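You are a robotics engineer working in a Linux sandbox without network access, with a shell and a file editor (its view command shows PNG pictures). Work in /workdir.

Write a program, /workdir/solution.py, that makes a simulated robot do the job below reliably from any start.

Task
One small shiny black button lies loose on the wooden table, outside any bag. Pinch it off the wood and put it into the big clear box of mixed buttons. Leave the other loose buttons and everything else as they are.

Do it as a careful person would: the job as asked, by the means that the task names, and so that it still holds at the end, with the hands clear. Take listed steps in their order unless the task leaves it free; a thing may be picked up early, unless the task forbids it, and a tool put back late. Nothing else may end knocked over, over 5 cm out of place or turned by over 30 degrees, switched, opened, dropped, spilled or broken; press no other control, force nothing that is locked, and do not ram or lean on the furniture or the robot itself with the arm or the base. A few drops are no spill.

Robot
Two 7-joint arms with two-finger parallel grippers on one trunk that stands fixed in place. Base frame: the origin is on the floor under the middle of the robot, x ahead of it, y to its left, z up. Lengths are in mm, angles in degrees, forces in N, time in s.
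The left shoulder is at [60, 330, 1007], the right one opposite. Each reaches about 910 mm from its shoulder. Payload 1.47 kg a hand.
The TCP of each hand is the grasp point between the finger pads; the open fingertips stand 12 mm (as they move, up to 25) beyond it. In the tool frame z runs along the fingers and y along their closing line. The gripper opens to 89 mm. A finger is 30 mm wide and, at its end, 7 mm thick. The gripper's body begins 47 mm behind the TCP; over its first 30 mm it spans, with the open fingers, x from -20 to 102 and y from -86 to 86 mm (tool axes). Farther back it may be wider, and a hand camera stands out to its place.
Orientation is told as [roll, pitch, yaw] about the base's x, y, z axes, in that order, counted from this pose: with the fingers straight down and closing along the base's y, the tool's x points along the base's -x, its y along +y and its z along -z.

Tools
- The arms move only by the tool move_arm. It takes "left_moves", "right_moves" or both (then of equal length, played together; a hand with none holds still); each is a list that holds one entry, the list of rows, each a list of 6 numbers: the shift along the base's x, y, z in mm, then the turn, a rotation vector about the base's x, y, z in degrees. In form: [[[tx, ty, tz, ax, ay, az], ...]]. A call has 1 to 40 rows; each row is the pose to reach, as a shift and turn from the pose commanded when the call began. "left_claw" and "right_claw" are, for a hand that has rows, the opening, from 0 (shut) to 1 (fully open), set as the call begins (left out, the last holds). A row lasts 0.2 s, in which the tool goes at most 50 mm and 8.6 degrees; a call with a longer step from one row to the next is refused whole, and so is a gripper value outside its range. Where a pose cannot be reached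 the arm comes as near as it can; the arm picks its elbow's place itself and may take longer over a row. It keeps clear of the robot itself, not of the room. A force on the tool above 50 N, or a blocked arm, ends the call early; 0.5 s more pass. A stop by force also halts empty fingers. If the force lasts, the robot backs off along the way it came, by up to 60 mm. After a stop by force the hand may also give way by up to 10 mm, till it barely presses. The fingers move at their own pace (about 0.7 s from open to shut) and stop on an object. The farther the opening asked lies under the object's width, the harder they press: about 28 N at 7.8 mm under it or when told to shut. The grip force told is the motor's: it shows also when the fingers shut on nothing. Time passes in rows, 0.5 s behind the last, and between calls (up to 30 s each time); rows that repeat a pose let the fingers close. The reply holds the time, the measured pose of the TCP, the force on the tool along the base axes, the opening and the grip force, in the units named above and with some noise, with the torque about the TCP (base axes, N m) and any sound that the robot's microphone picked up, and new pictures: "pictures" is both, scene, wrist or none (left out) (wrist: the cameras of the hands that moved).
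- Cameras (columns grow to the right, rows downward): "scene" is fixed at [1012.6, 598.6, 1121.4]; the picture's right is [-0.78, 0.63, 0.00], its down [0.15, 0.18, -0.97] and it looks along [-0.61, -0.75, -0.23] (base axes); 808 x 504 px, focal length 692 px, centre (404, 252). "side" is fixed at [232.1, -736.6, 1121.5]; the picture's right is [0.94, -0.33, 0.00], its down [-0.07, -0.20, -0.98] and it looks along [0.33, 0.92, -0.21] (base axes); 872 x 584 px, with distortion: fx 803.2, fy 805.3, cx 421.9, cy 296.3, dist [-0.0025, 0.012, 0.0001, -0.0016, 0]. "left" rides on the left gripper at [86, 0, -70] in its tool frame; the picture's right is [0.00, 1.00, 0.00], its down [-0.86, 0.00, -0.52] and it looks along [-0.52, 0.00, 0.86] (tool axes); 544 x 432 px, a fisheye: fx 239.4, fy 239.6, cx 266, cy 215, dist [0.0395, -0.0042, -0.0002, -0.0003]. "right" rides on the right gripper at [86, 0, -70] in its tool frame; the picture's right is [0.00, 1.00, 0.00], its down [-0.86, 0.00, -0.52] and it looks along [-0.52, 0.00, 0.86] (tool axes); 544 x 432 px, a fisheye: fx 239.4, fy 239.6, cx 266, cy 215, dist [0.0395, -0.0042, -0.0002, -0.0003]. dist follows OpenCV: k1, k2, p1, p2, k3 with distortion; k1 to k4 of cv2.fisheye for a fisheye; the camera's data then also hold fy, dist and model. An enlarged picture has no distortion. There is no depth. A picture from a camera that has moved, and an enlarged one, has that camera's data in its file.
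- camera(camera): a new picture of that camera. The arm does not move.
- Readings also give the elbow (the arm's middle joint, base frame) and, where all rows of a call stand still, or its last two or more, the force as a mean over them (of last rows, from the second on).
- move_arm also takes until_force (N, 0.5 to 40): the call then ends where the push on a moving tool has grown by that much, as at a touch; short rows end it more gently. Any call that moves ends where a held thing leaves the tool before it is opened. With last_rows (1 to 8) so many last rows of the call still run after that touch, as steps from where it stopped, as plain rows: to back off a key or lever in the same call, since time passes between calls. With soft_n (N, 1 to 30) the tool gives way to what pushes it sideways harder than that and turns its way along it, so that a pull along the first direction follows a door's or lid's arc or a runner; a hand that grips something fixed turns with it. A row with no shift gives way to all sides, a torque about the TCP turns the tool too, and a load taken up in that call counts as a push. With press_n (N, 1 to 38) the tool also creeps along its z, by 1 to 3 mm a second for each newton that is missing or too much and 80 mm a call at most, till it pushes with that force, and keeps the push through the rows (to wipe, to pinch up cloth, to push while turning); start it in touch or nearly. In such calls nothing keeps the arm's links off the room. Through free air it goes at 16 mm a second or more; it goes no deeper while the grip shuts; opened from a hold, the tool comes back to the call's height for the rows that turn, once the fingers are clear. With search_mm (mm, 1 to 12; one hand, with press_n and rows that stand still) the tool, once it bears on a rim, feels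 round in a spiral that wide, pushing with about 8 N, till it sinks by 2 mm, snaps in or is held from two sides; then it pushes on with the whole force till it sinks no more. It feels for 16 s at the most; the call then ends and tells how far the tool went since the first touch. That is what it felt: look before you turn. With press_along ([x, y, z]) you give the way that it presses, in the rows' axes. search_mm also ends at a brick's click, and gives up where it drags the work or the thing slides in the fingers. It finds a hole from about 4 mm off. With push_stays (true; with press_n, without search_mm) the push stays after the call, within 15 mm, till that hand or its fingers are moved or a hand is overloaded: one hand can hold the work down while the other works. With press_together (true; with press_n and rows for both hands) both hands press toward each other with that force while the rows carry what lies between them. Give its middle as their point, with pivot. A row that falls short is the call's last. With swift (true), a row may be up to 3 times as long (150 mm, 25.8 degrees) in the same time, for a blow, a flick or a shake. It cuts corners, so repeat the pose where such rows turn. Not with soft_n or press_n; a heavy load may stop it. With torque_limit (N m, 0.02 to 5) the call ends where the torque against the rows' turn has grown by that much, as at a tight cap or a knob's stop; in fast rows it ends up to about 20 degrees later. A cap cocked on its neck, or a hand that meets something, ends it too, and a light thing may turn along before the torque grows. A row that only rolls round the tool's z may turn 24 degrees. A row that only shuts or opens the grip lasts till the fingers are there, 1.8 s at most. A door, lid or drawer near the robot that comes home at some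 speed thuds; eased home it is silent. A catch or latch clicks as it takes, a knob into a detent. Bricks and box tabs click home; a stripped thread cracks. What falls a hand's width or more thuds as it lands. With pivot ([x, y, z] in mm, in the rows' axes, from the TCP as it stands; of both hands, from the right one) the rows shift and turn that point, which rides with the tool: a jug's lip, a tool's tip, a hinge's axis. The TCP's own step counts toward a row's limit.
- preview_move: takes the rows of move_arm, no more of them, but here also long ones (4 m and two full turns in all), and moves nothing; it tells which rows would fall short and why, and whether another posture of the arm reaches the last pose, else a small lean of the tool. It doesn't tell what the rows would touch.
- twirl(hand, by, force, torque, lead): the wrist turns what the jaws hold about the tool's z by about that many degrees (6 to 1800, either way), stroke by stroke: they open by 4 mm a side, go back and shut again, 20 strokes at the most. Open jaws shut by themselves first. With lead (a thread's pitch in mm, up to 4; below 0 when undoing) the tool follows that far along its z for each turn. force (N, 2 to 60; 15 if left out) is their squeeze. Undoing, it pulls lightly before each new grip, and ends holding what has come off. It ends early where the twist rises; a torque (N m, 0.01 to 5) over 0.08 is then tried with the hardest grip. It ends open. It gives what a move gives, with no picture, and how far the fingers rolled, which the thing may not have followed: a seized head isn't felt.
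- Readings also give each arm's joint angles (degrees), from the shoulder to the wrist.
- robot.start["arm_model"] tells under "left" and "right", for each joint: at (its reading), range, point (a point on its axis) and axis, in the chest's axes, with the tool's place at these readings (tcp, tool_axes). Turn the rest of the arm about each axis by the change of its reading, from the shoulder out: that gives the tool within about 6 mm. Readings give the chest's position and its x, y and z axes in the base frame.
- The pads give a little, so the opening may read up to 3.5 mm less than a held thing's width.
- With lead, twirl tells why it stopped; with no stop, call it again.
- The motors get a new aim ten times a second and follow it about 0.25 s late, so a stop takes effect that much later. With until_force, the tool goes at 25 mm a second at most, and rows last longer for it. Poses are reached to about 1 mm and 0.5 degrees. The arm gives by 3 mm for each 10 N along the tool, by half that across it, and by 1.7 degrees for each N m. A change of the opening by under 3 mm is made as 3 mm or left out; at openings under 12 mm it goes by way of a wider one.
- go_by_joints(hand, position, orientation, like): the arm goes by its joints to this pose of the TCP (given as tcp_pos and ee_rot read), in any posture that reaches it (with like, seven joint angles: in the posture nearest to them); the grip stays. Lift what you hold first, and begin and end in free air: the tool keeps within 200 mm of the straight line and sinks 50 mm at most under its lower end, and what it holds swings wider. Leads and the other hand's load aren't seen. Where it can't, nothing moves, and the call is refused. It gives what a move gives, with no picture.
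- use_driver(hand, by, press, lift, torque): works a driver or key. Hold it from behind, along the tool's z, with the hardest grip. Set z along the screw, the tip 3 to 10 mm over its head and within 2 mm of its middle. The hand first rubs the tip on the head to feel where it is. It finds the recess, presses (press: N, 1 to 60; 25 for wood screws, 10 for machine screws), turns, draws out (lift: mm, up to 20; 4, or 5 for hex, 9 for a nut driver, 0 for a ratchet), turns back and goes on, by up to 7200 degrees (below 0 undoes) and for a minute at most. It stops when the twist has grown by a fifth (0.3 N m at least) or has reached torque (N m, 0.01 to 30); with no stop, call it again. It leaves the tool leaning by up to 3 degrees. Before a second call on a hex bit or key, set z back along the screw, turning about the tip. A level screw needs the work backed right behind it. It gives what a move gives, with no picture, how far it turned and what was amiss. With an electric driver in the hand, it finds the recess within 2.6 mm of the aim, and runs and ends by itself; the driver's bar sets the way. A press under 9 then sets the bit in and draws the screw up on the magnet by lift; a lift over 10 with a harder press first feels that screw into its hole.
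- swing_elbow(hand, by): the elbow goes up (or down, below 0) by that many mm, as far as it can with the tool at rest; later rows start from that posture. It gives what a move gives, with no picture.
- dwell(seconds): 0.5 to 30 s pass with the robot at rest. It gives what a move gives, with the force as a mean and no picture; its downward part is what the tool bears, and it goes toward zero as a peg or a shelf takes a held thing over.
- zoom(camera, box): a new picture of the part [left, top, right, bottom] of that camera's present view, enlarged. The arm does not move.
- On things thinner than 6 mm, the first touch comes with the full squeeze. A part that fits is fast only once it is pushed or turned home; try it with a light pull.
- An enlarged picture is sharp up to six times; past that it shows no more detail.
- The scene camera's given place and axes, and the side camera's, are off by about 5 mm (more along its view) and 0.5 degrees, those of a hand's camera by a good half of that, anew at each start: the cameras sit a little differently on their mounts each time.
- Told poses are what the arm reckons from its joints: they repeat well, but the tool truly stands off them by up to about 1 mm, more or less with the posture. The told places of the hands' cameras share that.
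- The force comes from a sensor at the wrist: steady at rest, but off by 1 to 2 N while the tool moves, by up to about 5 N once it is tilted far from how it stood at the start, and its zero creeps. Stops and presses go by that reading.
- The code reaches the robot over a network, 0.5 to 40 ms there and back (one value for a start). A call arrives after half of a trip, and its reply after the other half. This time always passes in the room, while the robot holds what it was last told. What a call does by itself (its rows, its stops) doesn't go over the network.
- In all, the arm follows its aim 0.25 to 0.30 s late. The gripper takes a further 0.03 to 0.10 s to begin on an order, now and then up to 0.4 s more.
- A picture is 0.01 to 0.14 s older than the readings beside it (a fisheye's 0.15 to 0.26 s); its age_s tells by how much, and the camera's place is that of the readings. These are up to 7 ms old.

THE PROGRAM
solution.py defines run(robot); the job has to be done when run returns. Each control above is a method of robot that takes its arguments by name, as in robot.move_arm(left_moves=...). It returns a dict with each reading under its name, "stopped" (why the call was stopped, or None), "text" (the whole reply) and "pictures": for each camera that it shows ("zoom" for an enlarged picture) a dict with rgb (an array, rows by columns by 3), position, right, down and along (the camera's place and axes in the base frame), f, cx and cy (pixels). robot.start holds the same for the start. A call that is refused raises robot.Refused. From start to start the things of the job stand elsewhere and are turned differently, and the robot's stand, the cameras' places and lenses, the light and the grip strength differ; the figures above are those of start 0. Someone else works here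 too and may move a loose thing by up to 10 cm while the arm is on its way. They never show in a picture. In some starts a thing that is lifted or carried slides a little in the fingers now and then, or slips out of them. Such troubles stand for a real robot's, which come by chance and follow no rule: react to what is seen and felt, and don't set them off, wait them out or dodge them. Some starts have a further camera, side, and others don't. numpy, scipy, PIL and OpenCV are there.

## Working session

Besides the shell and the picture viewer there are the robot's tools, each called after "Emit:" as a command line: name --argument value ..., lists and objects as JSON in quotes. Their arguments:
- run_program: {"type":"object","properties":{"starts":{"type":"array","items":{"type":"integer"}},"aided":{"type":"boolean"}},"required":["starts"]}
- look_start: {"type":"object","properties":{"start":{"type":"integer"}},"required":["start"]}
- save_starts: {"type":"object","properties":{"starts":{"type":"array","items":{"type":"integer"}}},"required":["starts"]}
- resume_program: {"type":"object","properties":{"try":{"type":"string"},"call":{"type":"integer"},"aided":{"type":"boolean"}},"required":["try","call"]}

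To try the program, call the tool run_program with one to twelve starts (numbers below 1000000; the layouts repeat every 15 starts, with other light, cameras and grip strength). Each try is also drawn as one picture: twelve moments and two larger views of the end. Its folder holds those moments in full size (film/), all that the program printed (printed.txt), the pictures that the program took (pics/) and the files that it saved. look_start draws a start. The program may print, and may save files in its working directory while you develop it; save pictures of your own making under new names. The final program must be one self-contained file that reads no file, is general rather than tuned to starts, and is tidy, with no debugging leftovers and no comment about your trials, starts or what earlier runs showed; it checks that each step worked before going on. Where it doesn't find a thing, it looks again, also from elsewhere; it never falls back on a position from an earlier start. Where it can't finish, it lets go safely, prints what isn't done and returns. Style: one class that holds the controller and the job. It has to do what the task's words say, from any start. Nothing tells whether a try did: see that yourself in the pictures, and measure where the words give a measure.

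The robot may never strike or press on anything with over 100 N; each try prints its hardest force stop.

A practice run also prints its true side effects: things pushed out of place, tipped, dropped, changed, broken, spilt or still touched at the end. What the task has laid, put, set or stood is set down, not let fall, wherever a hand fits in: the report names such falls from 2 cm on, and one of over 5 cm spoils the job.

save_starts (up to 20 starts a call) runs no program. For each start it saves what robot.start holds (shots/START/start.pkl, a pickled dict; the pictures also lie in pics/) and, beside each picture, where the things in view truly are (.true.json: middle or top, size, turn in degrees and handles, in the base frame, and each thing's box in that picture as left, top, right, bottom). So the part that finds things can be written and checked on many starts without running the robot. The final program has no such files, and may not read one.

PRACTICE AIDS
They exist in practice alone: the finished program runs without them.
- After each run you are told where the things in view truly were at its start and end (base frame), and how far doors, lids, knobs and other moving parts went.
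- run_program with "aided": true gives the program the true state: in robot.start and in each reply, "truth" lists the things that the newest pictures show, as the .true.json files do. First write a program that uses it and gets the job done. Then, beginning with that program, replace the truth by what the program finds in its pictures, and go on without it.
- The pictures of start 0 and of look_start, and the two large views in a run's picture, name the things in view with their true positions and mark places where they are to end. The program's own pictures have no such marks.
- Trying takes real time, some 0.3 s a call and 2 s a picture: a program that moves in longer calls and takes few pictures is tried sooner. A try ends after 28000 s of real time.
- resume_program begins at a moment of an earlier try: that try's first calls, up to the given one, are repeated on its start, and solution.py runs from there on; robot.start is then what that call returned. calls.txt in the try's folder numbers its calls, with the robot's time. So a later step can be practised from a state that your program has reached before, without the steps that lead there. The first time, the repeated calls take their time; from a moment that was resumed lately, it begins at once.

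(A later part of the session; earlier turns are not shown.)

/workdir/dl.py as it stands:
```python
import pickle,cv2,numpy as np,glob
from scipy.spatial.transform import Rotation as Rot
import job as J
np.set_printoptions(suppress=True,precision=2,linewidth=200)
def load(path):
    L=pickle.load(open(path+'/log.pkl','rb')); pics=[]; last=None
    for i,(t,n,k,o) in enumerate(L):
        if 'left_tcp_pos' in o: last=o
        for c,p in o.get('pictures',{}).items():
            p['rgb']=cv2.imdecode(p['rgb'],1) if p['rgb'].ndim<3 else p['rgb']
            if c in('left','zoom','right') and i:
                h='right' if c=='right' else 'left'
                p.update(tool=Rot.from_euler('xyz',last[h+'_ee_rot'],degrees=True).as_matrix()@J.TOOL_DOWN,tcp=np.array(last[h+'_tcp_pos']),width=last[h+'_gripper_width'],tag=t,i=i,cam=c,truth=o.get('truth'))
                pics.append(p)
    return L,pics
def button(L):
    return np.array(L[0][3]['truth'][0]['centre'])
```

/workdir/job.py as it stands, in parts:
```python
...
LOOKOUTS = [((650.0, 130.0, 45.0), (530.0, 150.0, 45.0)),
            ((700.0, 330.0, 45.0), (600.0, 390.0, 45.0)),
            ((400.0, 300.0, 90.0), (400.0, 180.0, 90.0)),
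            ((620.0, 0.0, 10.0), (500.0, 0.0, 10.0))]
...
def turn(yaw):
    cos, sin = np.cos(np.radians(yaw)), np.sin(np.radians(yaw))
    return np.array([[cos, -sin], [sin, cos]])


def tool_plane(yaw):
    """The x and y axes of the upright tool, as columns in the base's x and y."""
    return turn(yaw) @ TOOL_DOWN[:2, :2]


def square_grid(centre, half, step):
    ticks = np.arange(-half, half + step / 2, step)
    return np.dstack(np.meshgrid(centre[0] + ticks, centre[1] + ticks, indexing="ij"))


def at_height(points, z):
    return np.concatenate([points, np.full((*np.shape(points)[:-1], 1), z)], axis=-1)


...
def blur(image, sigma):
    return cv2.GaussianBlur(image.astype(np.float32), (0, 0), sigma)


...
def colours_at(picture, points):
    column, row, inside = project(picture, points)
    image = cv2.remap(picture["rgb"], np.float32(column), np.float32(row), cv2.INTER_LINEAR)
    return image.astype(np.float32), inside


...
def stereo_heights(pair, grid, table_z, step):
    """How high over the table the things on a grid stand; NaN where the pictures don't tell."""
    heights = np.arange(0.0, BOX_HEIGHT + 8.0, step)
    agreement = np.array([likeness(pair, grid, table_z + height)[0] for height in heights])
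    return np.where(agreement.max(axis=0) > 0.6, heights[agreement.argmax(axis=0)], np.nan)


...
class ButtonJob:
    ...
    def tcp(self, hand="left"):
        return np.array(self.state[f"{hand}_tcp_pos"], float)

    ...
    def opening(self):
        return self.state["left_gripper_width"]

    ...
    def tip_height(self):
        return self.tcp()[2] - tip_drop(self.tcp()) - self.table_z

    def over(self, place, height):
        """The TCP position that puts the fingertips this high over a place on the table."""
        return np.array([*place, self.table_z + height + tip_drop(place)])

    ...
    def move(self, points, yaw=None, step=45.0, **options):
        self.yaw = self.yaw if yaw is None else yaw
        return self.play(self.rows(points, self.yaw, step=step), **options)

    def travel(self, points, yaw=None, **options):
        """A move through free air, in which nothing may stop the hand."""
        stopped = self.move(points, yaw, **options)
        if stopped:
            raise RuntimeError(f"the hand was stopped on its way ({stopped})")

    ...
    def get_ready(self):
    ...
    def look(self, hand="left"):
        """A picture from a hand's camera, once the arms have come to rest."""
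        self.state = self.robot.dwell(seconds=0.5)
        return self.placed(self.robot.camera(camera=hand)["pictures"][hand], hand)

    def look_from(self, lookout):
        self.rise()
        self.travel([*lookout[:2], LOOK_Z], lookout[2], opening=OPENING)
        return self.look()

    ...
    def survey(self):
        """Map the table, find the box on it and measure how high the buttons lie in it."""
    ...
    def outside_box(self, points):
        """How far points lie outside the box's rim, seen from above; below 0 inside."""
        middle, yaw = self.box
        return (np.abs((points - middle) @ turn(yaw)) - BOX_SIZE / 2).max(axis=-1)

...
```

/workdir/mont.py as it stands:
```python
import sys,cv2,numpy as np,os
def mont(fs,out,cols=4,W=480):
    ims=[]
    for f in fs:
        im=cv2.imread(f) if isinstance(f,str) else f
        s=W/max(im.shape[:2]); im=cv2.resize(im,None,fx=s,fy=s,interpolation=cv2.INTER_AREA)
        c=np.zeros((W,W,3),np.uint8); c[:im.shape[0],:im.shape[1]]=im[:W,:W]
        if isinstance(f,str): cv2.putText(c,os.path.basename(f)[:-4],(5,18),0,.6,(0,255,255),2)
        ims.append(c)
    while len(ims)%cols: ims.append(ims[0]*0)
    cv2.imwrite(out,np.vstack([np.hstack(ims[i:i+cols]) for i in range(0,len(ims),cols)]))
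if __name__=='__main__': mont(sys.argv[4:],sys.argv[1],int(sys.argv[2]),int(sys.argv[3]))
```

```bash
cd /workdir; for s in 30 35; do grep -E "carry|set_down|table_is_clear" runs/018_start$s/log.txt | cut -c1-190; done; ls runs/018_start35/film
```

```text
28 w/carry/follow_box/look dwell  35.6  [443.5, 165.1, 765.0] 44.8 [0.6, -0.7, 2.8] 12.1 21.7 
29 w/carry/follow_box/look camera  None       [([443.0, 164.0, 741.0], 0)]
30 w/carry move_arm 16 41.4  [656.6, -64.6, 845.1] 45.4 [-0.4, -0.3, 0.3] 12.1 22.2 
31 w/carry/follow_box/look dwell  42.4  [656.4, -64.5, 844.7] 45.4 [-0.3, -0.1, 0.2] 12.1 21.8 
32 w/carry/follow_box/look camera  None       [([657.0, -66.0, 821.0], 3)]
   >> carry True h=79 w=12.1 out=-78 heap=70.0
33 w/set_down/feel_down move_arm 1 44.4  [656.4, -64.3, 841.5] 44.9 [0.1, 0.1, 0.2] 12.1 21.2 
34 w/set_down/let_go/stay move_arm 5 46.2  [656.4, -64.3, 841.6] 44.9 [0.1, 0.0, 0.1] 23.6 0.1 
35 w/set_down/let_go/rise move_arm 9 48.6  [656.5, -64.7, 866.1] 44.9 [-0.3, -0.2, 0.2] 23.6 0.1 
36 w/set_down/let_go/rise move_arm 1 49.3  [656.4, -65.0, 868.6] 44.9 [0.0, -0.1, 0.0] 23.6 0.0 
   >> set_down True h=103 w=23.6 out=-78 heap=70.0
37 w/table_is_clear dwell  64.8  [656.4, -64.9, 868.6] 44.9 [0.1, 0.0, 0.1] 23.6 0.1 
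38 w/table_is_clear/look_from/travel move_arm 7 67.6  [530.1, 149.2, 1039.5] 45.1 [-0.6, 0.0, 0.0] 23.6 0.0 
39 w/table_is_clear/look_from/look dwell  68.6  [530.2, 149.3, 1039.5] 45.1 [-0.6, 0.0, 0.2] 23.6 0.0 
40 w/table_is_clear/look_from/look camera  None       [([655.0, -71.0, 799.0], 11)]
41 w/table_is_clear/<genexpr>/scan/w/buttons_on_table/enlarge zoom  None       [([655.0, -71.0, 799.0], 11)]
42 w/table_is_clear/<genexpr>/scan/w/buttons_on_table/enlarge zoom  None       [([655.0, -71.0, 799.0], 11)]
43 w/table_is_clear/<genexpr>/scan/w/buttons_on_table/enlarge zoom  None       [([655.0, -71.0, 799.0], 11)]
44 w/table_is_clear/<genexpr>/scan/w/buttons_on_table/enlarge zoom  None       [([655.0, -71.0, 799.0], 12)]
45 w/table_is_clear/<genexpr>/scan/w/buttons_on_table/enlarge zoom  None       [([655.0, -71.0, 799.0], 13)]
46 w/table_is_clear/<genexpr>/scan/w/buttons_on_table/enlarge zoom  None       [([655.0, -71.0, 799.0], 13)]
47 w/table_is_clear/<genexpr>/scan/w/buttons_on_table/enlarge zoom  None       [([655.0, -71.0, 799.0], 13)]
48 w/table_is_clear/<genexpr>/scan/w/buttons_on_table/enlarge zoom  None       [([655.0, -71.0, 799.0], 13)]
   >> table_is_clear True h=274 w=23.6 out=102 heap=70.0
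29 w/carry/follow_box/look dwell  40.5  [415.8, 276.2, 765.2] 45.0 [-0.2, -1.3, 4.9] 11.9 28.6 
30 w/carry/follow_box/look camera  None       [([415.0, 275.0, 741.0], 0)]
31 w/carry move_arm 21 46.5  [731.8, 5.6, 847.7] 45.4 [0.3, -0.2, -0.1] 11.9 28.0 
32 w/carry/follow_box/look dwell  47.5  [731.8, 5.9, 847.5] 45.4 [0.3, -0.1, -0.3] 11.9 27.8 
33 w/carry/follow_box/look camera  None       [([735.0, 3.0, 824.0], 11)]
   >> carry True h=79 w=11.9 out=-79 heap=70.0
34 w/set_down/feel_down move_arm 1 49.4  [732.0, 5.8, 844.5] 45.4 [0.6, 0.1, -0.2] 11.9 28.1 
35 w/set_down/let_go/stay move_arm 5 51.1  [732.0, 6.1, 844.1] 45.4 [0.4, 0.1, -0.4] 23.5 0.0 
36 w/set_down/let_go/rise move_arm 9 53.5  [732.0, 5.9, 868.0] 45.4 [0.3, 0.0, -0.2] 23.5 0.0 
37 w/set_down/let_go/rise move_arm 1 54.4  [732.3, 6.2, 871.8] 44.9 [0.2, -0.4, -0.2] 23.5 0.1 
   >> set_down True h=103 w=23.5 out=-78 heap=70.0
38 w/table_is_clear dwell  69.9  [732.2, 6.2, 871.7] 44.9 [0.0, -0.4, -0.3] 23.5 0.0 
39 w/table_is_clear/look_from/travel move_arm 7 72.6  [529.8, 149.8, 1039.5] 45.1 [0.1, 0.2, -0.3] 23.5 0.0 
40 w/table_is_clear/look_from/look dwell  73.6  [529.8, 149.8, 1039.4] 45.1 [0.4, 0.3, -0.2] 23.5 0.0 
41 w/table_is_clear/look_from/look camera  None       [([747.0, 14.0, 790.0], 157)]
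42 w/table_is_clear/<genexpr>/scan/w/buttons_on_table/enlarge zoom  None       [([747.0, 14.0, 790.0], 157)]
43 w/table_is_clear/<genexpr>/scan/w/buttons_on_table/enlarge zoom  None       [([747.0, 14.0, 790.0], 158)]
44 w/table_is_clear/<genexpr>/scan/w/buttons_on_table/enlarge zoom  None       [([747.0, 14.0, 790.0], 157)]
45 w/table_is_clear/<genexpr>/scan/w/buttons_on_table/enlarge zoom  None       [([747.0, 14.0, 790.0], 157)]
46 w/table_is_clear/<genexpr>/scan/w/buttons_on_table/enlarge zoom  None       [([747.0, 14.0, 790.0], 157)]
   >> table_is_clear True h=274 w=23.5 out=111 heap=70.0
00_0s.png
01_10s.png
02_16s.png
03_16s.png
04_22s.png
05_32s.png
06_38s.png
07_47s.png
08_53s.png
09_53s.png
10_70s.png
11_74s.png
```

```bash
cd /workdir; cat > exp1.py <<'EOF'

import pickle
def run(robot):
    j = ButtonJob(robot); j.table_z = 740.0; j.yaw = robot.start.get("left_ee_rot",[0,0,45])[2]
    j.state = robot.dwell(seconds=0.5); j.yaw = 45.0
    box = np.array([t for t in robot.camera(camera="right")["truth"] if t["name"] == "button box"][0]["centre"])
    j.box = [box[:2], -44]
    g = square_grid(box[:2], 110, 1.0); m = j.outside_box(g) < -25
    last = [None]; shots = []
    def probe(tag):
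        o = robot.camera(camera="right"); p = o["pictures"]["right"]
        im = blur(colours_at(p, at_height(g, 805.0))[0], 1.5)
        ch = 0 if last[0] is None else (np.abs(im - last[0]).max(-1) > 25)[m].mean(); last[0] = im
        o = robot.camera(camera="left")
        b = [(t["centre"], t.get("tilt")) for t in o["truth"] if t["name"] == "small button"][:1]
        print(tag, j.state["time_s"], "h %.1f" % j.tip_height(), j.state["left_contact_force"], j.opening(), "changed %.2f" % ch, b)
    probe("start")
    for h in (74, 71, 68, 65, 62):
        j.move(j.over(j.tcp()[:2], h), step=3.0); probe("down")
    for k in range(6):
        j.state = robot.dwell(seconds=1.0); probe("wait")
    for h in (59, 56, 53, 50):
        j.move(j.over(j.tcp()[:2], h), step=3.0); probe("down")
    for k in range(4):
        j.state = robot.dwell(seconds=3.0); probe("wait")
EOF
cat job.py exp1.py > solution.py
```

```text
(no output)
```

Emit:
resume_program --try "018_start35" --call 32 --aided true

```text
start 35: the program ran to its end; ended at 81 s after 61 calls; force stops 0; side effects: button black is still touched; picture: runs/019_start35/film.png
truly, at the start (base frame, mm): small button middle [415.0, 275.0, 741.0], turned 134.0 degrees; button box middle [722.0, 0.0, 779.0], turned -44.0 degrees; baseball cap middle [577.0, 387.0, 768.0]; zip bag middle [581.0, 195.0, 740.0]; large button middle [625.0, 142.0, 742.0], turned 12.0 degrees; large button middle [652.0, 158.0, 742.0], turned -28.0 degrees; zip bag middle [752.0, 280.0, 741.0]; small button middle [692.0, 179.0, 741.0], turned 79.0 degrees; large button middle [608.0, 114.0, 742.0], turned 52.0 degrees; zip bag middle [720.0, 204.0, 741.0]; zip bag middle [752.0, 262.0, 740.0]; zip bag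 middle [783.0, 306.0, 742.0]; bag of a few white buttons middle [802.0, 356.0, 743.0], turned -45.0 degrees; zip bag middle [776.0, 195.0, 743.0]
truly, at the end (base frame, mm): small button middle [735.0, 4.0, 795.0], turned 133.0 degrees; button box middle [722.0, 0.0, 779.0], turned -44.0 degrees; large button middle [778.0, 110.0, 742.0], turned 110.0 degrees; bag of large cream buttons middle [822.0, 154.0, 753.0], turned -45.0 degrees; large button middle [608.0, 114.0, 742.0], turned 52.0 degrees; bag of small yellow buttons middle [892.0, 51.0, 749.0], turned -45.0 degrees; bag of small yellow buttons middle [878.0, 109.0, 752.0], turned -45.0 degrees; large button middle [652.0, 158.0, 742.0], turned -28.0 degrees; large button middle [625.0, 142.0, 742.0], turned 12.0 degrees; small button middle [692.0, 179.0, 741.0], turned 79.0 degrees; bag of blue buttons middle [877.0, 139.0, 748.0], turned -45.0 degrees; zip bag middle [776.0, 195.0, 743.0]; new zip bag middle [921.0, -54.0, 745.0]; new zip bag middle [923.0, -51.0, 747.0]; zip bag middle [720.0, 204.0, 741.0]; new zip bag middle [924.0, -56.0, 744.0]
start 48.5 h 78.9 [0.4, 0.0, -0.2] 11.9 changed 0.00 [([735.0, 3.0, 824.0], 11)]
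down 49.5 h 74.2 [0.5, 0.2, -0.1] 11.9 changed 0.05 [([735.0, 3.0, 819.0], 11)]
down 51.3 h 71.7 [0.5, 0.2, -0.4] 11.9 changed 0.02 [([734.0, 4.0, 816.0], 11)]
down 52.2 h 67.7 [0.3, 0.4, -0.4] 11.9 changed 0.02 [([735.0, 4.0, 813.0], 11)]
down 53.0 h 64.5 [0.4, 0.2, -0.1] 11.9 changed 0.06 [([735.0, 4.0, 809.0], 11)]
down 53.8 h 62.3 [0.6, 0.0, -0.4] 11.9 changed 0.02 [([735.0, 4.0, 807.0], 11)]
wait 55.3 h 62.6 [0.5, -0.1, -0.3] 11.9 changed 0.00 [([735.0, 4.0, 807.0], 11)]
wait 56.9 h 62.7 [0.4, -0.2, -0.2] 11.9 changed 0.00 [([735.0, 4.0, 807.0], 11)]
wait 58.4 h 62.7 [0.6, 0.0, -0.2] 11.9 changed 0.00 [([735.0, 4.0, 807.0], 11)]
wait 60.0 h 62.7 [0.5, 0.0, -0.3] 11.9 changed 0.00 [([735.0, 4.0, 807.0], 11)]
wait 61.5 h 62.7 [0.4, -0.2, -0.4] 11.9 changed 0.00 [([735.0, 4.0, 807.0], 11)]
wait 63.0 h 62.7 [0.5, -0.1, -0.5] 11.9 changed 0.00 [([735.0, 4.0, 807.0], 11)]
down 64.0 h 58.3 [0.2, 0.0, -0.2] 11.9 changed 0.06 [([735.0, 4.0, 803.0], 11)]
down 64.8 h 56.9 [0.3, -0.3, 0.7] 11.9 changed 0.04 [([735.0, 4.0, 802.0], 11)]
down 65.8 h 53.6 [0.7, 0.3, 1.8] 11.9 changed 0.07 [([735.0, 4.0, 798.0], 11)]
down 66.7 h 50.4 [0.5, 0.1, 2.2] 11.9 changed 0.11 [([735.0, 4.0, 795.0], 11)]
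wait 70.3 h 50.4 [0.6, 0.0, 2.2] 11.9 changed 0.01 [([735.0, 4.0, 795.0], 11)]
wait 73.8 h 50.4 [0.5, -0.1, 2.2] 11.9 changed 0.00 [([735.0, 4.0, 795.0], 11)]
wait 77.3 h 50.4 [0.5, 0.0, 2.2] 11.9 changed 0.00 [([735.0, 4.0, 795.0], 11)]
wait 80.9 h 50.4 [0.5, -0.1, 2.1] 11.9 changed 0.00 [([735.0, 4.0, 795.0], 11)]
```

```bash
cd /workdir; ls runs/019_start35/pics | head -50 | tr '\n' ' '; python - <<'EOF'
import glob,cv2
from mont import mont
fs=sorted(glob.glob('runs/019_start35/pics/*left*.png')); print(len(fs))
ims=[]
for k in (0,3,5,11,12,13,14,15):
    if k<len(fs):
        im=cv2.imread(fs[k])[110:350,146:386]; im=cv2.resize(im,None,fx=2,fy=2,interpolation=cv2.INTER_CUBIC); cv2.putText(im,fs[k][-14:-4],(3,18),0,.6,(0,255,255),2); ims.append(im)
mont(ims,'v/m.png',4,440)
EOF
```

```text
041_right.json 041_right.png 042_right.json 042_right.png 043_left.json 043_left.png 045_right.json 045_right.png 046_left.json 046_left.png 048_right.json 048_right.png 049_left.json 049_left.png 052_right.json 052_right.png 053_left.json 053_left.png 055_right.json 055_right.png 056_left.json 056_left.png 058_right.json 058_right.png 059_left.json 059_left.png 061_right.json 061_right.png 062_left.json 062_left.png 064_right.json 064_right.png 065_left.json 065_left.png 068_right.json 068_right.png 069_left.json 069_left.png 071_right.json 071_right.png 072_left.json 072_left.png 074_right.json 074_right.png 075_left.json 075_left.png 077_right.json 077_right.png 078_left.json 078_left.png 20
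```

View /workdir/v/m.png

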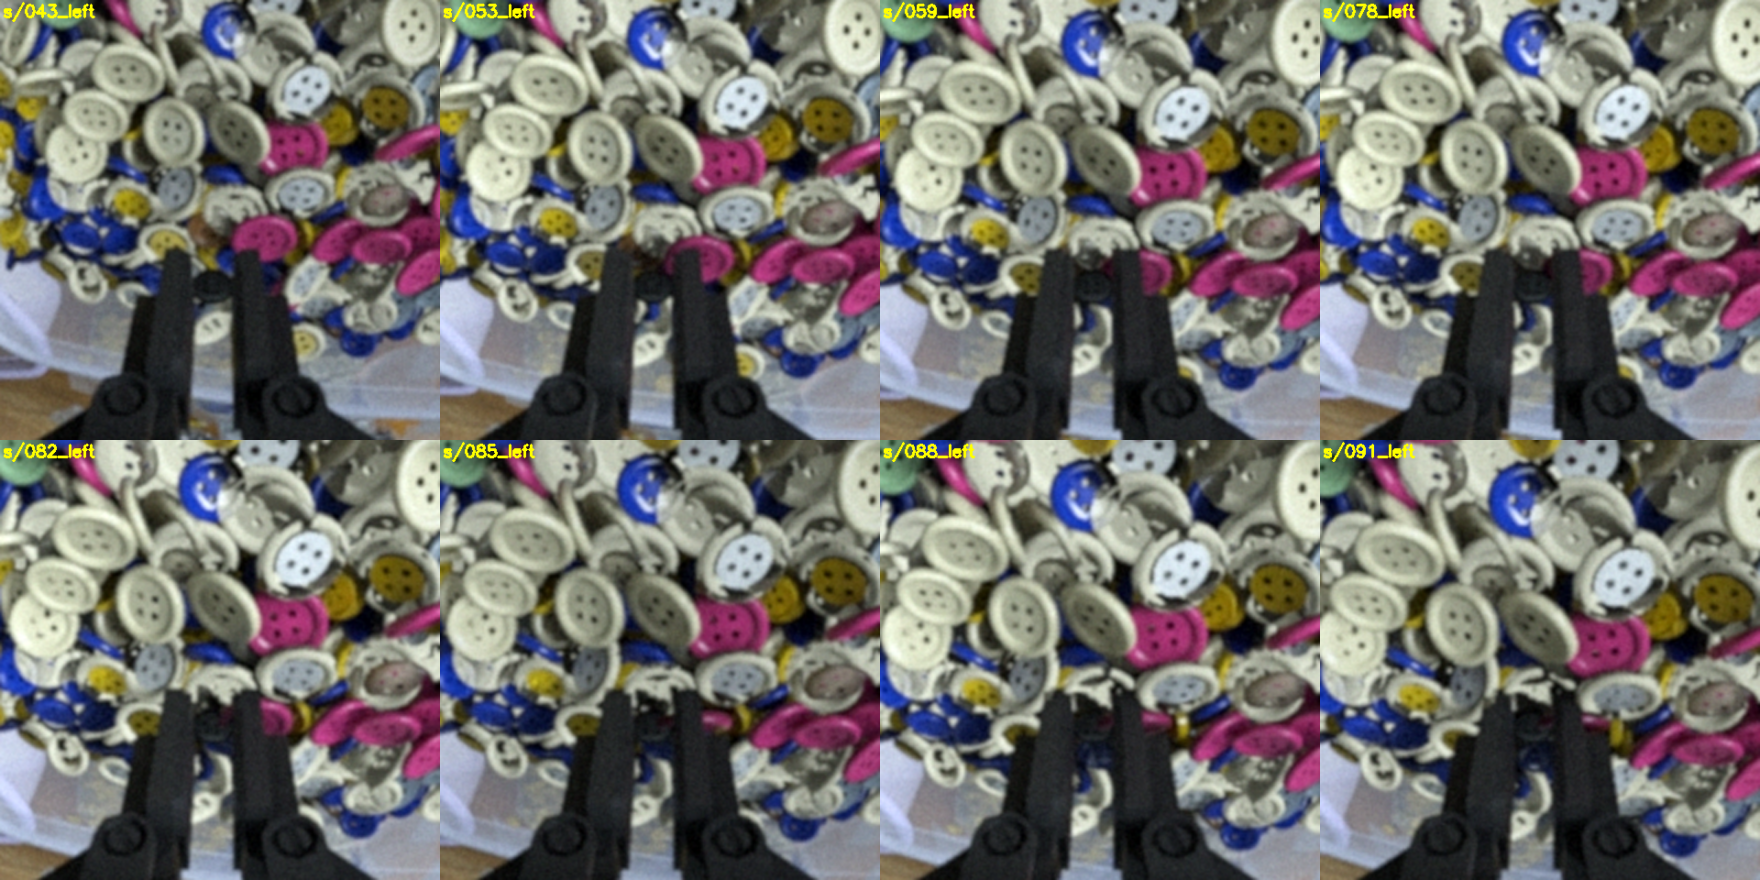

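```bash
cd /workdir; cat > t25.py <<'EOF'
from dl import *; from mont import mont
import sys
ims=[]
for r in sys.argv[1:]:
    L,P=load('runs/'+r)
    box=np.array([t for t in L[0][3]['truth'] if t['name']=='button box'][0]['centre'])
    g=J.square_grid(box[:2],130,.6)
    sel=[p for p in P if p['cam']=='left'][1:2]+[p for p in P if p['cam']=='right'][-2:]+[p for p in P if p['cam']=='left'][-1:]
    for p in sel:
        im=np.clip(J.colours_at(p,J.at_height(g,800.))[0],0,255).astype(np.uint8)[::-1,::-1,::-1].copy()
        cv2.putText(im,f"{r} {p['cam']} {p['i']}",(2,18),0,.6,(0,255,255),2); ims.append(im)
mont(ims,'v/m.png',4,420)
EOF
python t25.py 018_start35 018_start13 015_start35
```

```text
(no output)
```

View /workdir/v/m.png

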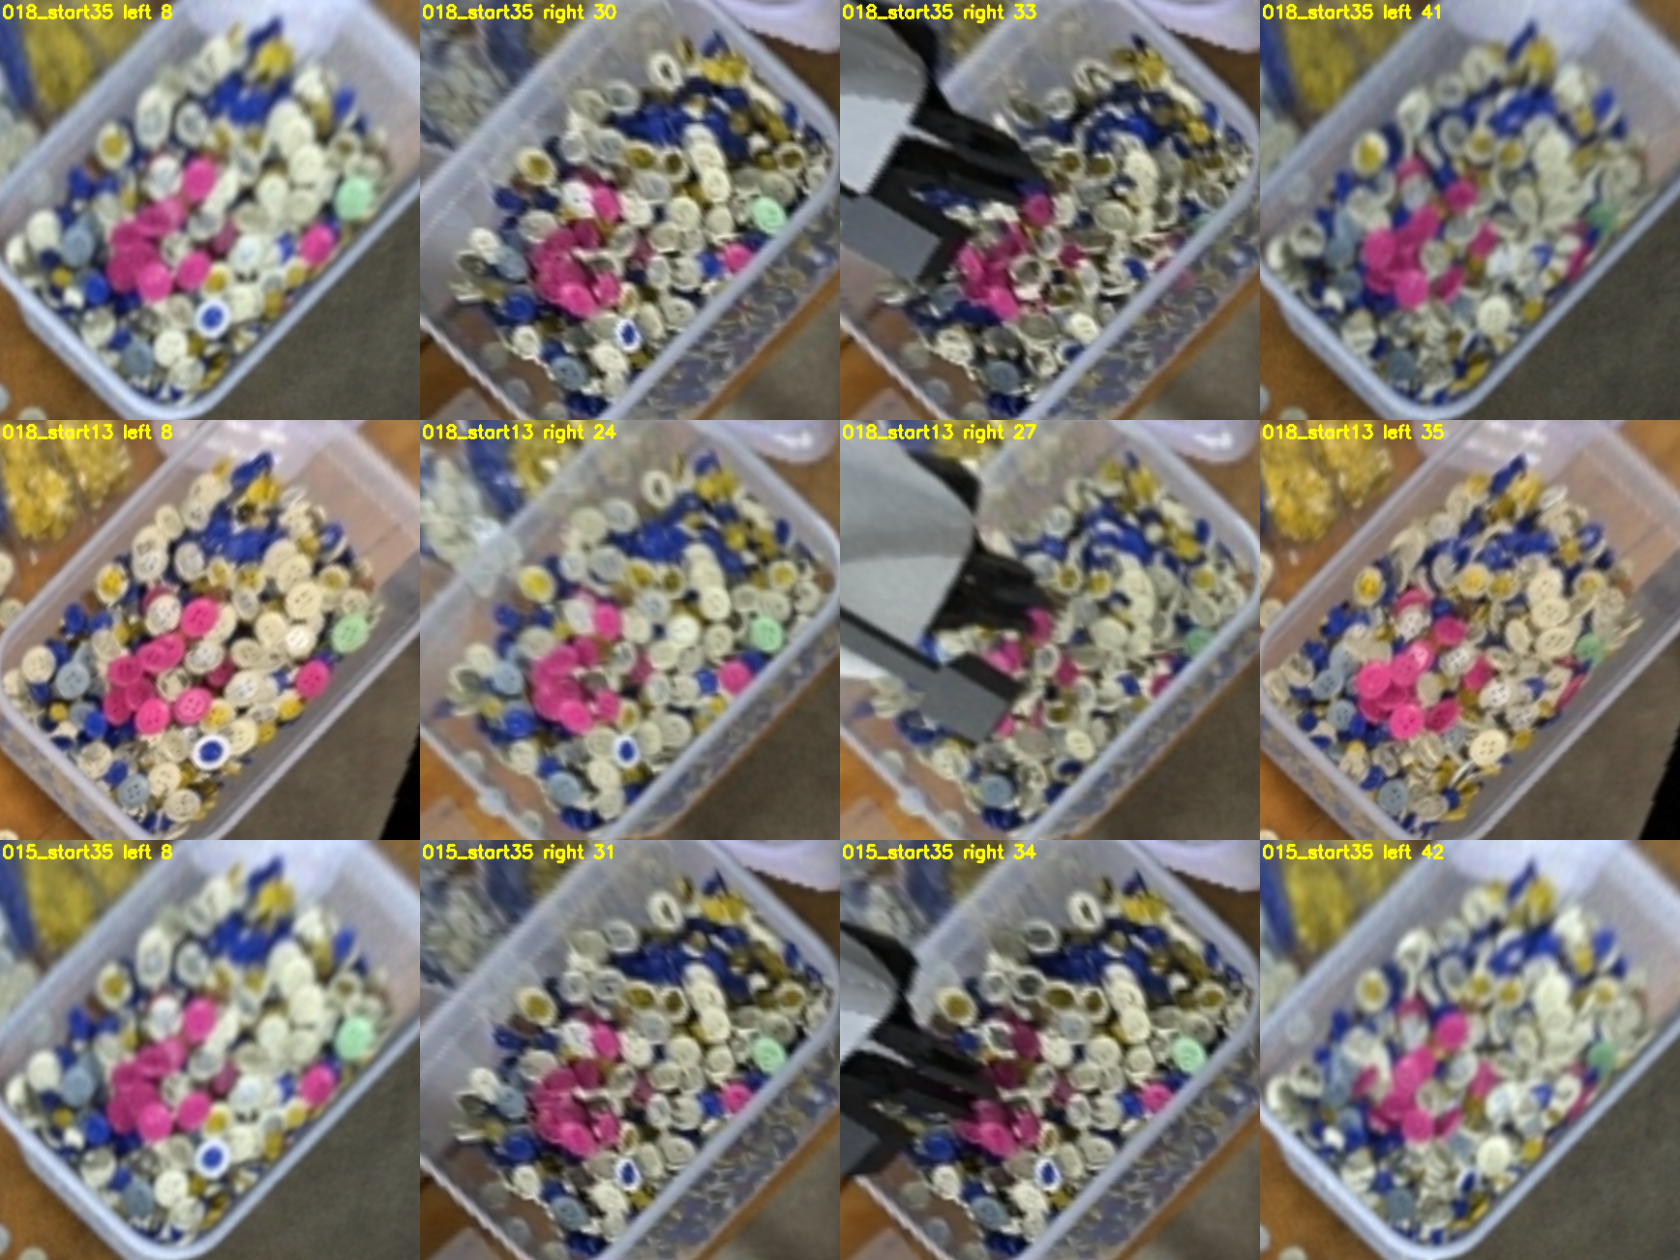

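```bash
cd /workdir; cat > exp2.py <<'EOF'

def run(robot):
    j = ButtonJob(robot); j.table_z = 740.0
    j.state = robot.dwell(seconds=0.5); j.yaw = 45.0
    box = np.array([t for t in robot.camera(camera="right")["truth"] if t["name"] == "button box"][0]["centre"])
    j.box = [box[:2], -44]
    g = square_grid(box[:2], 110, 1.0); m = j.outside_box(g) < -25
    last = [None]
    def probe(tag):
        o = robot.camera(camera="left"); p = o["pictures"]["left"]
        im = blur(colours_at(p, at_height(g, 795.0))[0], 1.5)
        ch = 0 if last[0] is None else (np.abs(im - last[0]).max(-1) > 20)[m].mean(); last[0] = im
        b = [(t["centre"], t.get("tilt")) for t in o["truth"] if t["name"] == "small button"][:1]
        print(j.state["time_s"], "changed %.3f" % ch, b)
    probe("start")
    for k in range(14):
        j.state = robot.dwell(seconds=2.0 if k < 6 else 8.0); probe("wait")
EOF
cat job.py exp2.py > solution.py
```

```text
(no output)
```

Emit:
resume_program --try "018_start30" --call 39 --aided true

```text
start 30: the program ran to its end; ended at 153 s after 31 calls; force stops 0; side effects: none; picture: runs/020_start30/film.png
truly, at the start (base frame, mm): small button middle [443.0, 164.0, 741.0], turned 13.0 degrees; button box middle [652.0, -70.0, 779.0], turned -44.0 degrees; large button middle [538.0, 44.0, 742.0], turned 52.0 degrees; baseball cap middle [507.0, 317.0, 768.0]; large button middle [554.0, 71.0, 742.0], turned 12.0 degrees; large button middle [581.0, 87.0, 742.0], turned -28.0 degrees; zip bag middle [511.0, 124.0, 740.0]; small button middle [621.0, 109.0, 741.0], turned 79.0 degrees; large button middle [708.0, 40.0, 742.0], turned 110.0 degrees
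truly, at the end (base frame, mm): small button middle [655.0, -69.0, 795.0], turned 158.0 degrees; button box middle [652.0, -70.0, 779.0], turned -44.0 degrees; zip bag middle [511.0, 124.0, 740.0]; large button middle [581.0, 87.0, 742.0], turned -28.0 degrees; large button middle [554.0, 71.0, 742.0], turned 12.0 degrees; baseball cap middle [507.0, 317.0, 768.0]; small button middle [621.0, 109.0, 741.0], turned 79.0 degrees; large button middle [538.0, 44.0, 742.0], turned 52.0 degrees; zip bag middle [649.0, 133.0, 741.0]; zip bag middle [681.0, 191.0, 740.0]; zip bag middle [681.0, 209.0, 741.0]; zip bag middle [705.0, 124.0, 743.0]; zip bag middle [713.0, 235.0, 742.0]; large button middle [708.0, 40.0, 742.0], turned 110.0 degrees; bag of large cream buttons middle [751.0, 84.0, 753.0], turned -45.0 degrees; bag of blue buttons middle [769.0, 117.0, 746.0], turned -45.0 degrees
69.6 changed 0.000 [([655.0, -71.0, 799.0], 11)]
72.2 changed 0.011 [([655.0, -72.0, 799.0], 11)]
74.8 changed 0.007 [([655.0, -72.0, 799.0], 11)]
77.3 changed 0.041 [([655.0, -72.0, 799.0], 12)]
79.9 changed 0.164 [([654.0, -72.0, 800.0], 25)]
82.4 changed 0.027 [([653.0, -72.0, 794.0], 15)]
85.0 changed 0.016 [([656.0, -68.0, 795.0], 26)]
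93.5 changed 0.000 [([657.0, -69.0, 795.0], 24)]
102.0 changed 0.000 [([657.0, -69.0, 794.0], 16)]
110.6 changed 0.055 [([653.0, -70.0, 798.0], 62)]
119.1 changed 0.018 [([655.0, -69.0, 795.0], 26)]
127.7 changed 0.000 [([655.0, -69.0, 795.0], 23)]
136.2 changed 0.000 [([655.0, -69.0, 795.0], 21)]
144.8 changed 0.000 [([655.0, -69.0, 795.0], 21)]
153.3 changed 0.000 [([655.0, -69.0, 795.0], 21)]
```

```bash
cd /workdir; cat > exp3.py <<'EOF'

import pickle
def run(robot):
    j = ButtonJob(robot); j.get_ready(); j.survey()
    print("table", j.table_z, "top", j.heap_top, j.landing)
    g = square_grid(j.box[0], 110, 1.0); m = j.outside_box(g) < -25
    m &= ((g - j.box[0]) @ turn(j.box[1]))[..., 0] > 45
    last = [None]
    def probe(tag):
        o = robot.camera(camera="right"); p = o["pictures"]["right"]
        im = blur(colours_at(p, at_height(g, 800.0))[0], 1.5)
        ch = 0 if last[0] is None else (np.abs(im - last[0]).max(-1) > 25)[m].mean(); last[0] = im
        print(tag, j.state["time_s"], "h %.1f" % (j.tip_height() + j.table_z - 740), j.state["left_contact_force"][2], "changed %.2f" % ch, end=" | ")
        return ch
    mid = j.box[0]; ax = turn(j.box[1])[:, 0]; tx = tool_plane(45)[:, 0]
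    P1, P2 = mid - 35 * tx + 18 * ax, mid - 35 * tx - 18 * ax
    j.travel(j.over(P1, 110)); probe("p1")
    for h in (95, 90, 86, 83, 80, 77, 74, 71):
        j.move(j.over(P1, h - j.table_z + 740), step=5.0)
        if probe("down") > .2: break
    j.state = robot.dwell(seconds=2.0); probe("wait")
    pairs = []
    for k in range(2):
        pair = []
        for P in (P1, P2):
            j.move(j.over(P, 78)); pair.append(j.look()); probe("look")
        pairs.append(pair)
        j.state = robot.dwell(seconds=8.0)
    pairs.append([j.look_from(l) for l in LOOKOUTS[0]])
    pickle.dump((pairs, j.box, j.table_z), open("pairs.pkl", "wb"))
EOF
cat job.py exp3.py > solution.py
```

```text
(no output)
```

Emit:
run_program --starts '[30,37]' --aided true

```text
start 30: the program ran to its end; ended at 60 s after 53 calls; force stops 0; side effects: none; picture: runs/021_start30/film.png
truly, at the start (base frame, mm): small button middle [443.0, 164.0, 741.0], turned 13.0 degrees; button box middle [652.0, -70.0, 779.0], turned -44.0 degrees; large button middle [538.0, 44.0, 742.0], turned 52.0 degrees; baseball cap middle [507.0, 317.0, 768.0]; large button middle [554.0, 71.0, 742.0], turned 12.0 degrees; large button middle [581.0, 87.0, 742.0], turned -28.0 degrees; zip bag middle [511.0, 124.0, 740.0]; small button middle [621.0, 109.0, 741.0], turned 79.0 degrees; large button middle [708.0, 40.0, 742.0], turned 110.0 degrees
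truly, at the end (base frame, mm): small button middle [443.0, 164.0, 741.0], turned 13.0 degrees; button box middle [652.0, -70.0, 779.0], turned -44.0 degrees; zip bag middle [511.0, 124.0, 740.0]; large button middle [581.0, 87.0, 742.0], turned -28.0 degrees; large button middle [554.0, 71.0, 742.0], turned 12.0 degrees; baseball cap middle [507.0, 317.0, 768.0]; small button middle [621.0, 109.0, 741.0], turned 79.0 degrees; large button middle [538.0, 44.0, 742.0], turned 52.0 degrees; zip bag middle [649.0, 133.0, 741.0]; zip bag middle [681.0, 191.0, 740.0]; zip bag middle [681.0, 209.0, 741.0]; zip bag middle [705.0, 124.0, 743.0]; zip bag middle [713.0, 235.0, 742.0]; large button middle [708.0, 40.0, 742.0], turned 110.0 degrees; bag of large cream buttons middle [751.0, 84.0, 753.0], turned -45.0 degrees; bag of blue buttons middle [769.0, 117.0, 746.0], turned -45.0 degrees
table 744.0 top 69.0 [10.32887541  8.30628273]
p1 17.5 h 114.9 0.1 changed 0.00 | down 19.7 h 95.4 0.3 changed 0.00 | down 20.7 h 88.7 0.1 changed 0.00 | down 21.6 h 86.1 -0.1 changed 0.00 | down 22.6 h 83.7 0.2 changed 0.00 | down 23.4 h 80.2 0.2 changed 0.00 | down 24.2 h 76.3 0.2 changed 0.00 | down 25.1 h 73.9 -0.4 changed 0.01 | down 25.9 h 71.1 0.3 changed 0.00 | wait 28.4 h 71.3 0.3 changed 0.00 | look 30.4 h 81.5 0.2 changed 0.00 | look 32.3 h 82.3 0.3 changed 0.01 | look 42.7 h 81.9 0.1 changed 0.01 | look 44.6 h 82.1 0.1 changed 0.01 |

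start 37: the program ran to its end; ended at 58 s after 53 calls; force stops 0; side effects: none; picture: runs/021_start37/film.png
truly, at the start (base frame, mm): small button middle [407.0, 206.0, 741.0], turned -171.0 degrees; button box middle [722.0, -71.0, 779.0], turned -44.0 degrees; baseball cap middle [578.0, 316.0, 768.0]
truly, at the end (base frame, mm): small button middle [407.0, 206.0, 741.0], turned -171.0 degrees; button box middle [722.0, -71.0, 779.0], turned -44.0 degrees; zip bag middle [581.0, 124.0, 740.0]; baseball cap middle [578.0, 316.0, 768.0]; large button middle [625.0, 71.0, 742.0], turned 12.0 degrees; large button middle [608.0, 43.0, 742.0], turned 52.0 degrees; large button middle [652.0, 87.0, 742.0], turned -28.0 degrees; small button middle [692.0, 108.0, 741.0], turned 79.0 degrees; zip bag middle [720.0, 133.0, 741.0]; zip bag middle [752.0, 191.0, 740.0]; zip bag middle [752.0, 209.0, 741.0]; zip bag middle [776.0, 124.0, 743.0]; zip bag middle [784.0, 235.0, 742.0]; large button middle [778.0, 39.0, 742.0], turned 110.0 degrees; bag of large cream buttons middle [822.0, 83.0, 753.0], turned -45.0 degrees; bag of a few white buttons middle [803.0, 285.0, 743.0], turned -45.0 degrees
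table 738.0 top 70.0 [ 4.43450967 10.95514144]
p1 17.2 h 110.8 0.8 changed 0.00 | down 18.6 h 92.2 0.7 changed 0.01 | down 19.4 h 90.2 -0.2 changed 0.00 | down 20.2 h 85.8 0.0 changed 0.00 | down 21.0 h 83.9 0.2 changed 0.00 | down 21.8 h 78.7 0.2 changed 0.01 | down 22.5 h 77.7 0.2 changed 0.00 | down 23.3 h 73.7 0.3 changed 0.18 | down 24.1 h 71.3 0.5 changed 0.04 | wait 26.6 h 71.2 0.3 changed 0.00 | look 28.4 h 75.4 -0.2 changed 0.00 | look 30.4 h 76.8 -0.2 changed 0.03 | look 41.0 h 76.3 0.0 changed 0.12 | look 43.3 h 76.0 -0.1 changed 0.00 |
```

```bash
cd /workdir; cat > t26.py <<'EOF'
from dl import *; from mont import mont
from scipy import ndimage
ims=[]
for r in ('021_start30','021_start37'):
    pairs,box,z0=pickle.load(open('runs/'+r+'/pairs.pkl','rb'))
    g=J.square_grid(box[0],100,1.2)
    for k,F in enumerate(pairs):
        H=J.stereo_heights(F,g,740.,1.0)
        out=(np.abs((g-box[0])@J.turn(box[1]))-J.BOX_SIZE/2).max(-1)
        print(r,z0,k,np.isfinite(H[out<-55]).mean(),np.nanpercentile(H[out<-55],[10,50,90,97,99.5]))
        im=cv2.applyColorMap(np.clip((np.nan_to_num(H)-35)*6,0,255).astype(np.uint8),cv2.COLORMAP_TURBO); im[np.isnan(H)]=0
        im[np.abs(out+55)<.7]=255
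        ims.append(cv2.resize(im,None,fx=3,fy=3,interpolation=0))
    ims.append(cv2.resize(np.clip(J.colours_at(pairs[1][1],J.at_height(J.square_grid(box[0],100,.4),800.))[0],0,255).astype(np.uint8)[...,::-1],(500,500)))
mont(ims,'v/m.png',4,420)
EOF
python t26.py
```

```text
021_start30 744.0 0 0.9569637883008356 [61. 66. 71. 74. 77.]
021_start30 744.0 1 0.9466573816155989 [61. 66. 72. 74. 75.]
021_start30 744.0 2 0.8729805013927576 [57. 66. 71. 73. 74.]
021_start37 738.0 0 0.9403899721448468 [54. 60. 64. 68. 70.]
021_start37 738.0 1 0.9096100278551532 [55. 61. 66. 69. 74.]
021_start37 738.0 2 0.9217270194986072 [52. 61. 66. 68. 72.]
```

View /workdir/v/m.png

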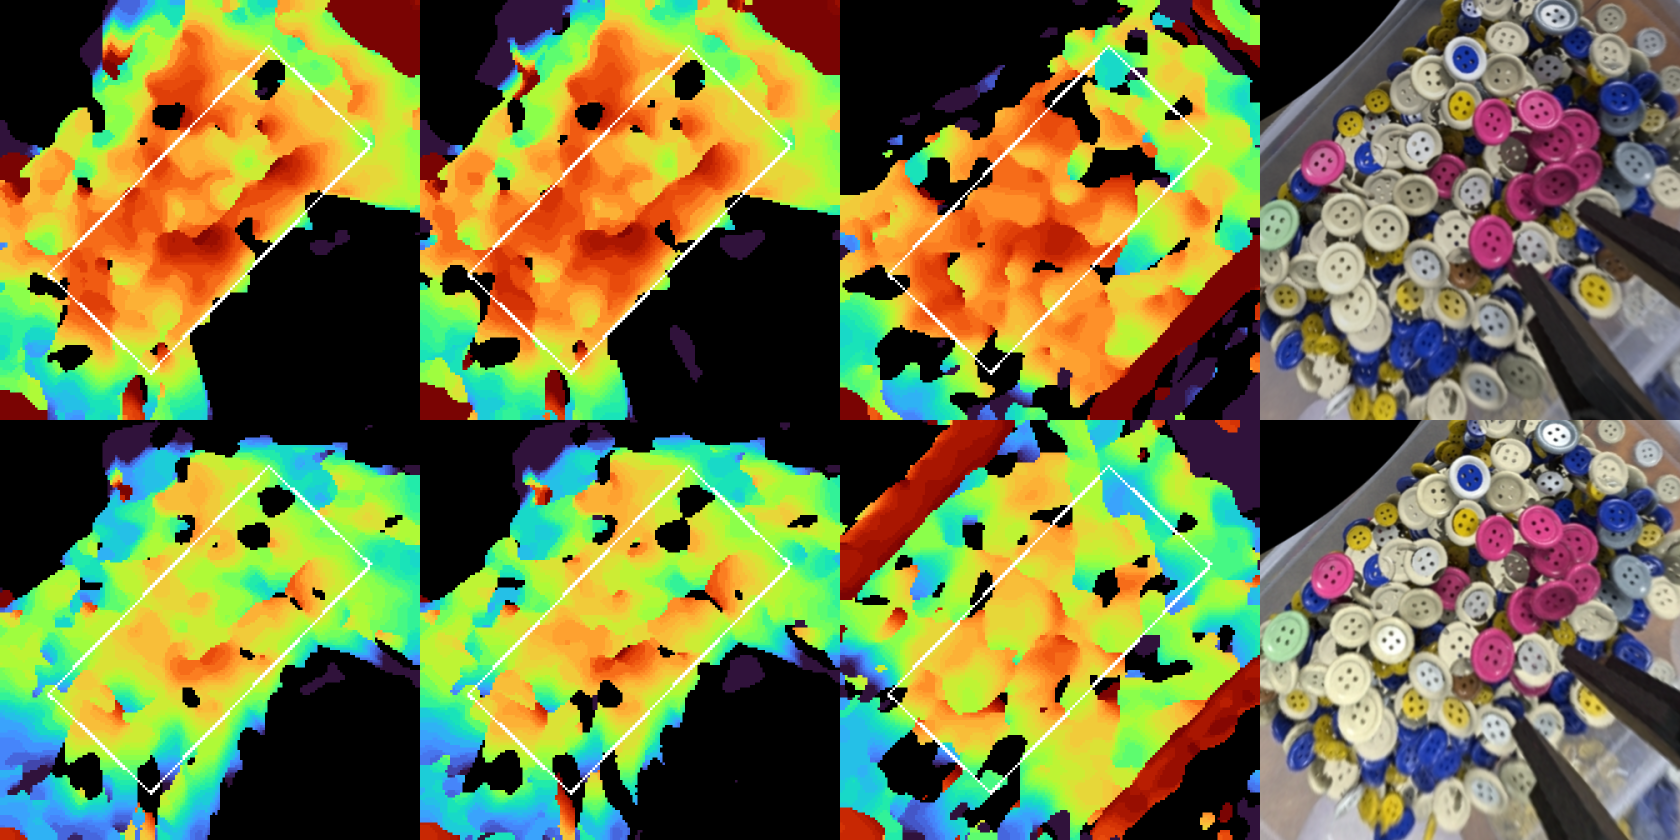

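```bash
cd /workdir; python t25.py 018_start30 018_start37 018_start39; grep ">> route" runs/018_start3[05]/log.txt | cut -c1-700
```

```text
runs/018_start30/log.txt:   >> route [[444.0, 165.0, 795.0], [443.0, 144.0, 775.0], [452.0, 126.0, 775.0], [466.0, 107.0, 775.0], [479.0, 91.0, 775.0], [494.0, 75.0, 808.0], [509.0, 60.0, 836.0], [526.0, 45.0, 850.0], [542.0, 30.0, 850.0], [556.0, 18.0, 850.0], [574.0, 2.0, 850.0], [591.0, -12.0, 845.0], [608.0, -26.0, 845.0], [622.0, -38.0, 845.0], [641.0, -53.0, 845.0], [657.0, -66.0, 846.0]] 
runs/018_start35/log.txt:   >> route [[416.0, 276.0, 775.0], [430.0, 264.0, 775.0], [449.0, 249.0, 775.0], [463.0, 238.0, 775.0], [481.0, 223.0, 775.0], [498.0, 209.0, 775.0], [510.0, 199.0, 775.0], [526.0, 185.0, 775.0], [546.0, 169.0, 775.0], [560.0, 157.0, 775.0], [575.0, 145.0, 808.0], [591.0, 131.0, 836.0], [607.0, 118.0, 850.0], [625.0, 103.0, 850.0], [639.0, 91.0, 850.0], [655.0, 78.0, 850.0], [671.0, 64.0, 845.0], [687.0, 49.0, 845.0], [703.0, 35.0, 846.0], [719.0, 21.0, 847.0], [733.0, 6.0, 849.0]] 
```

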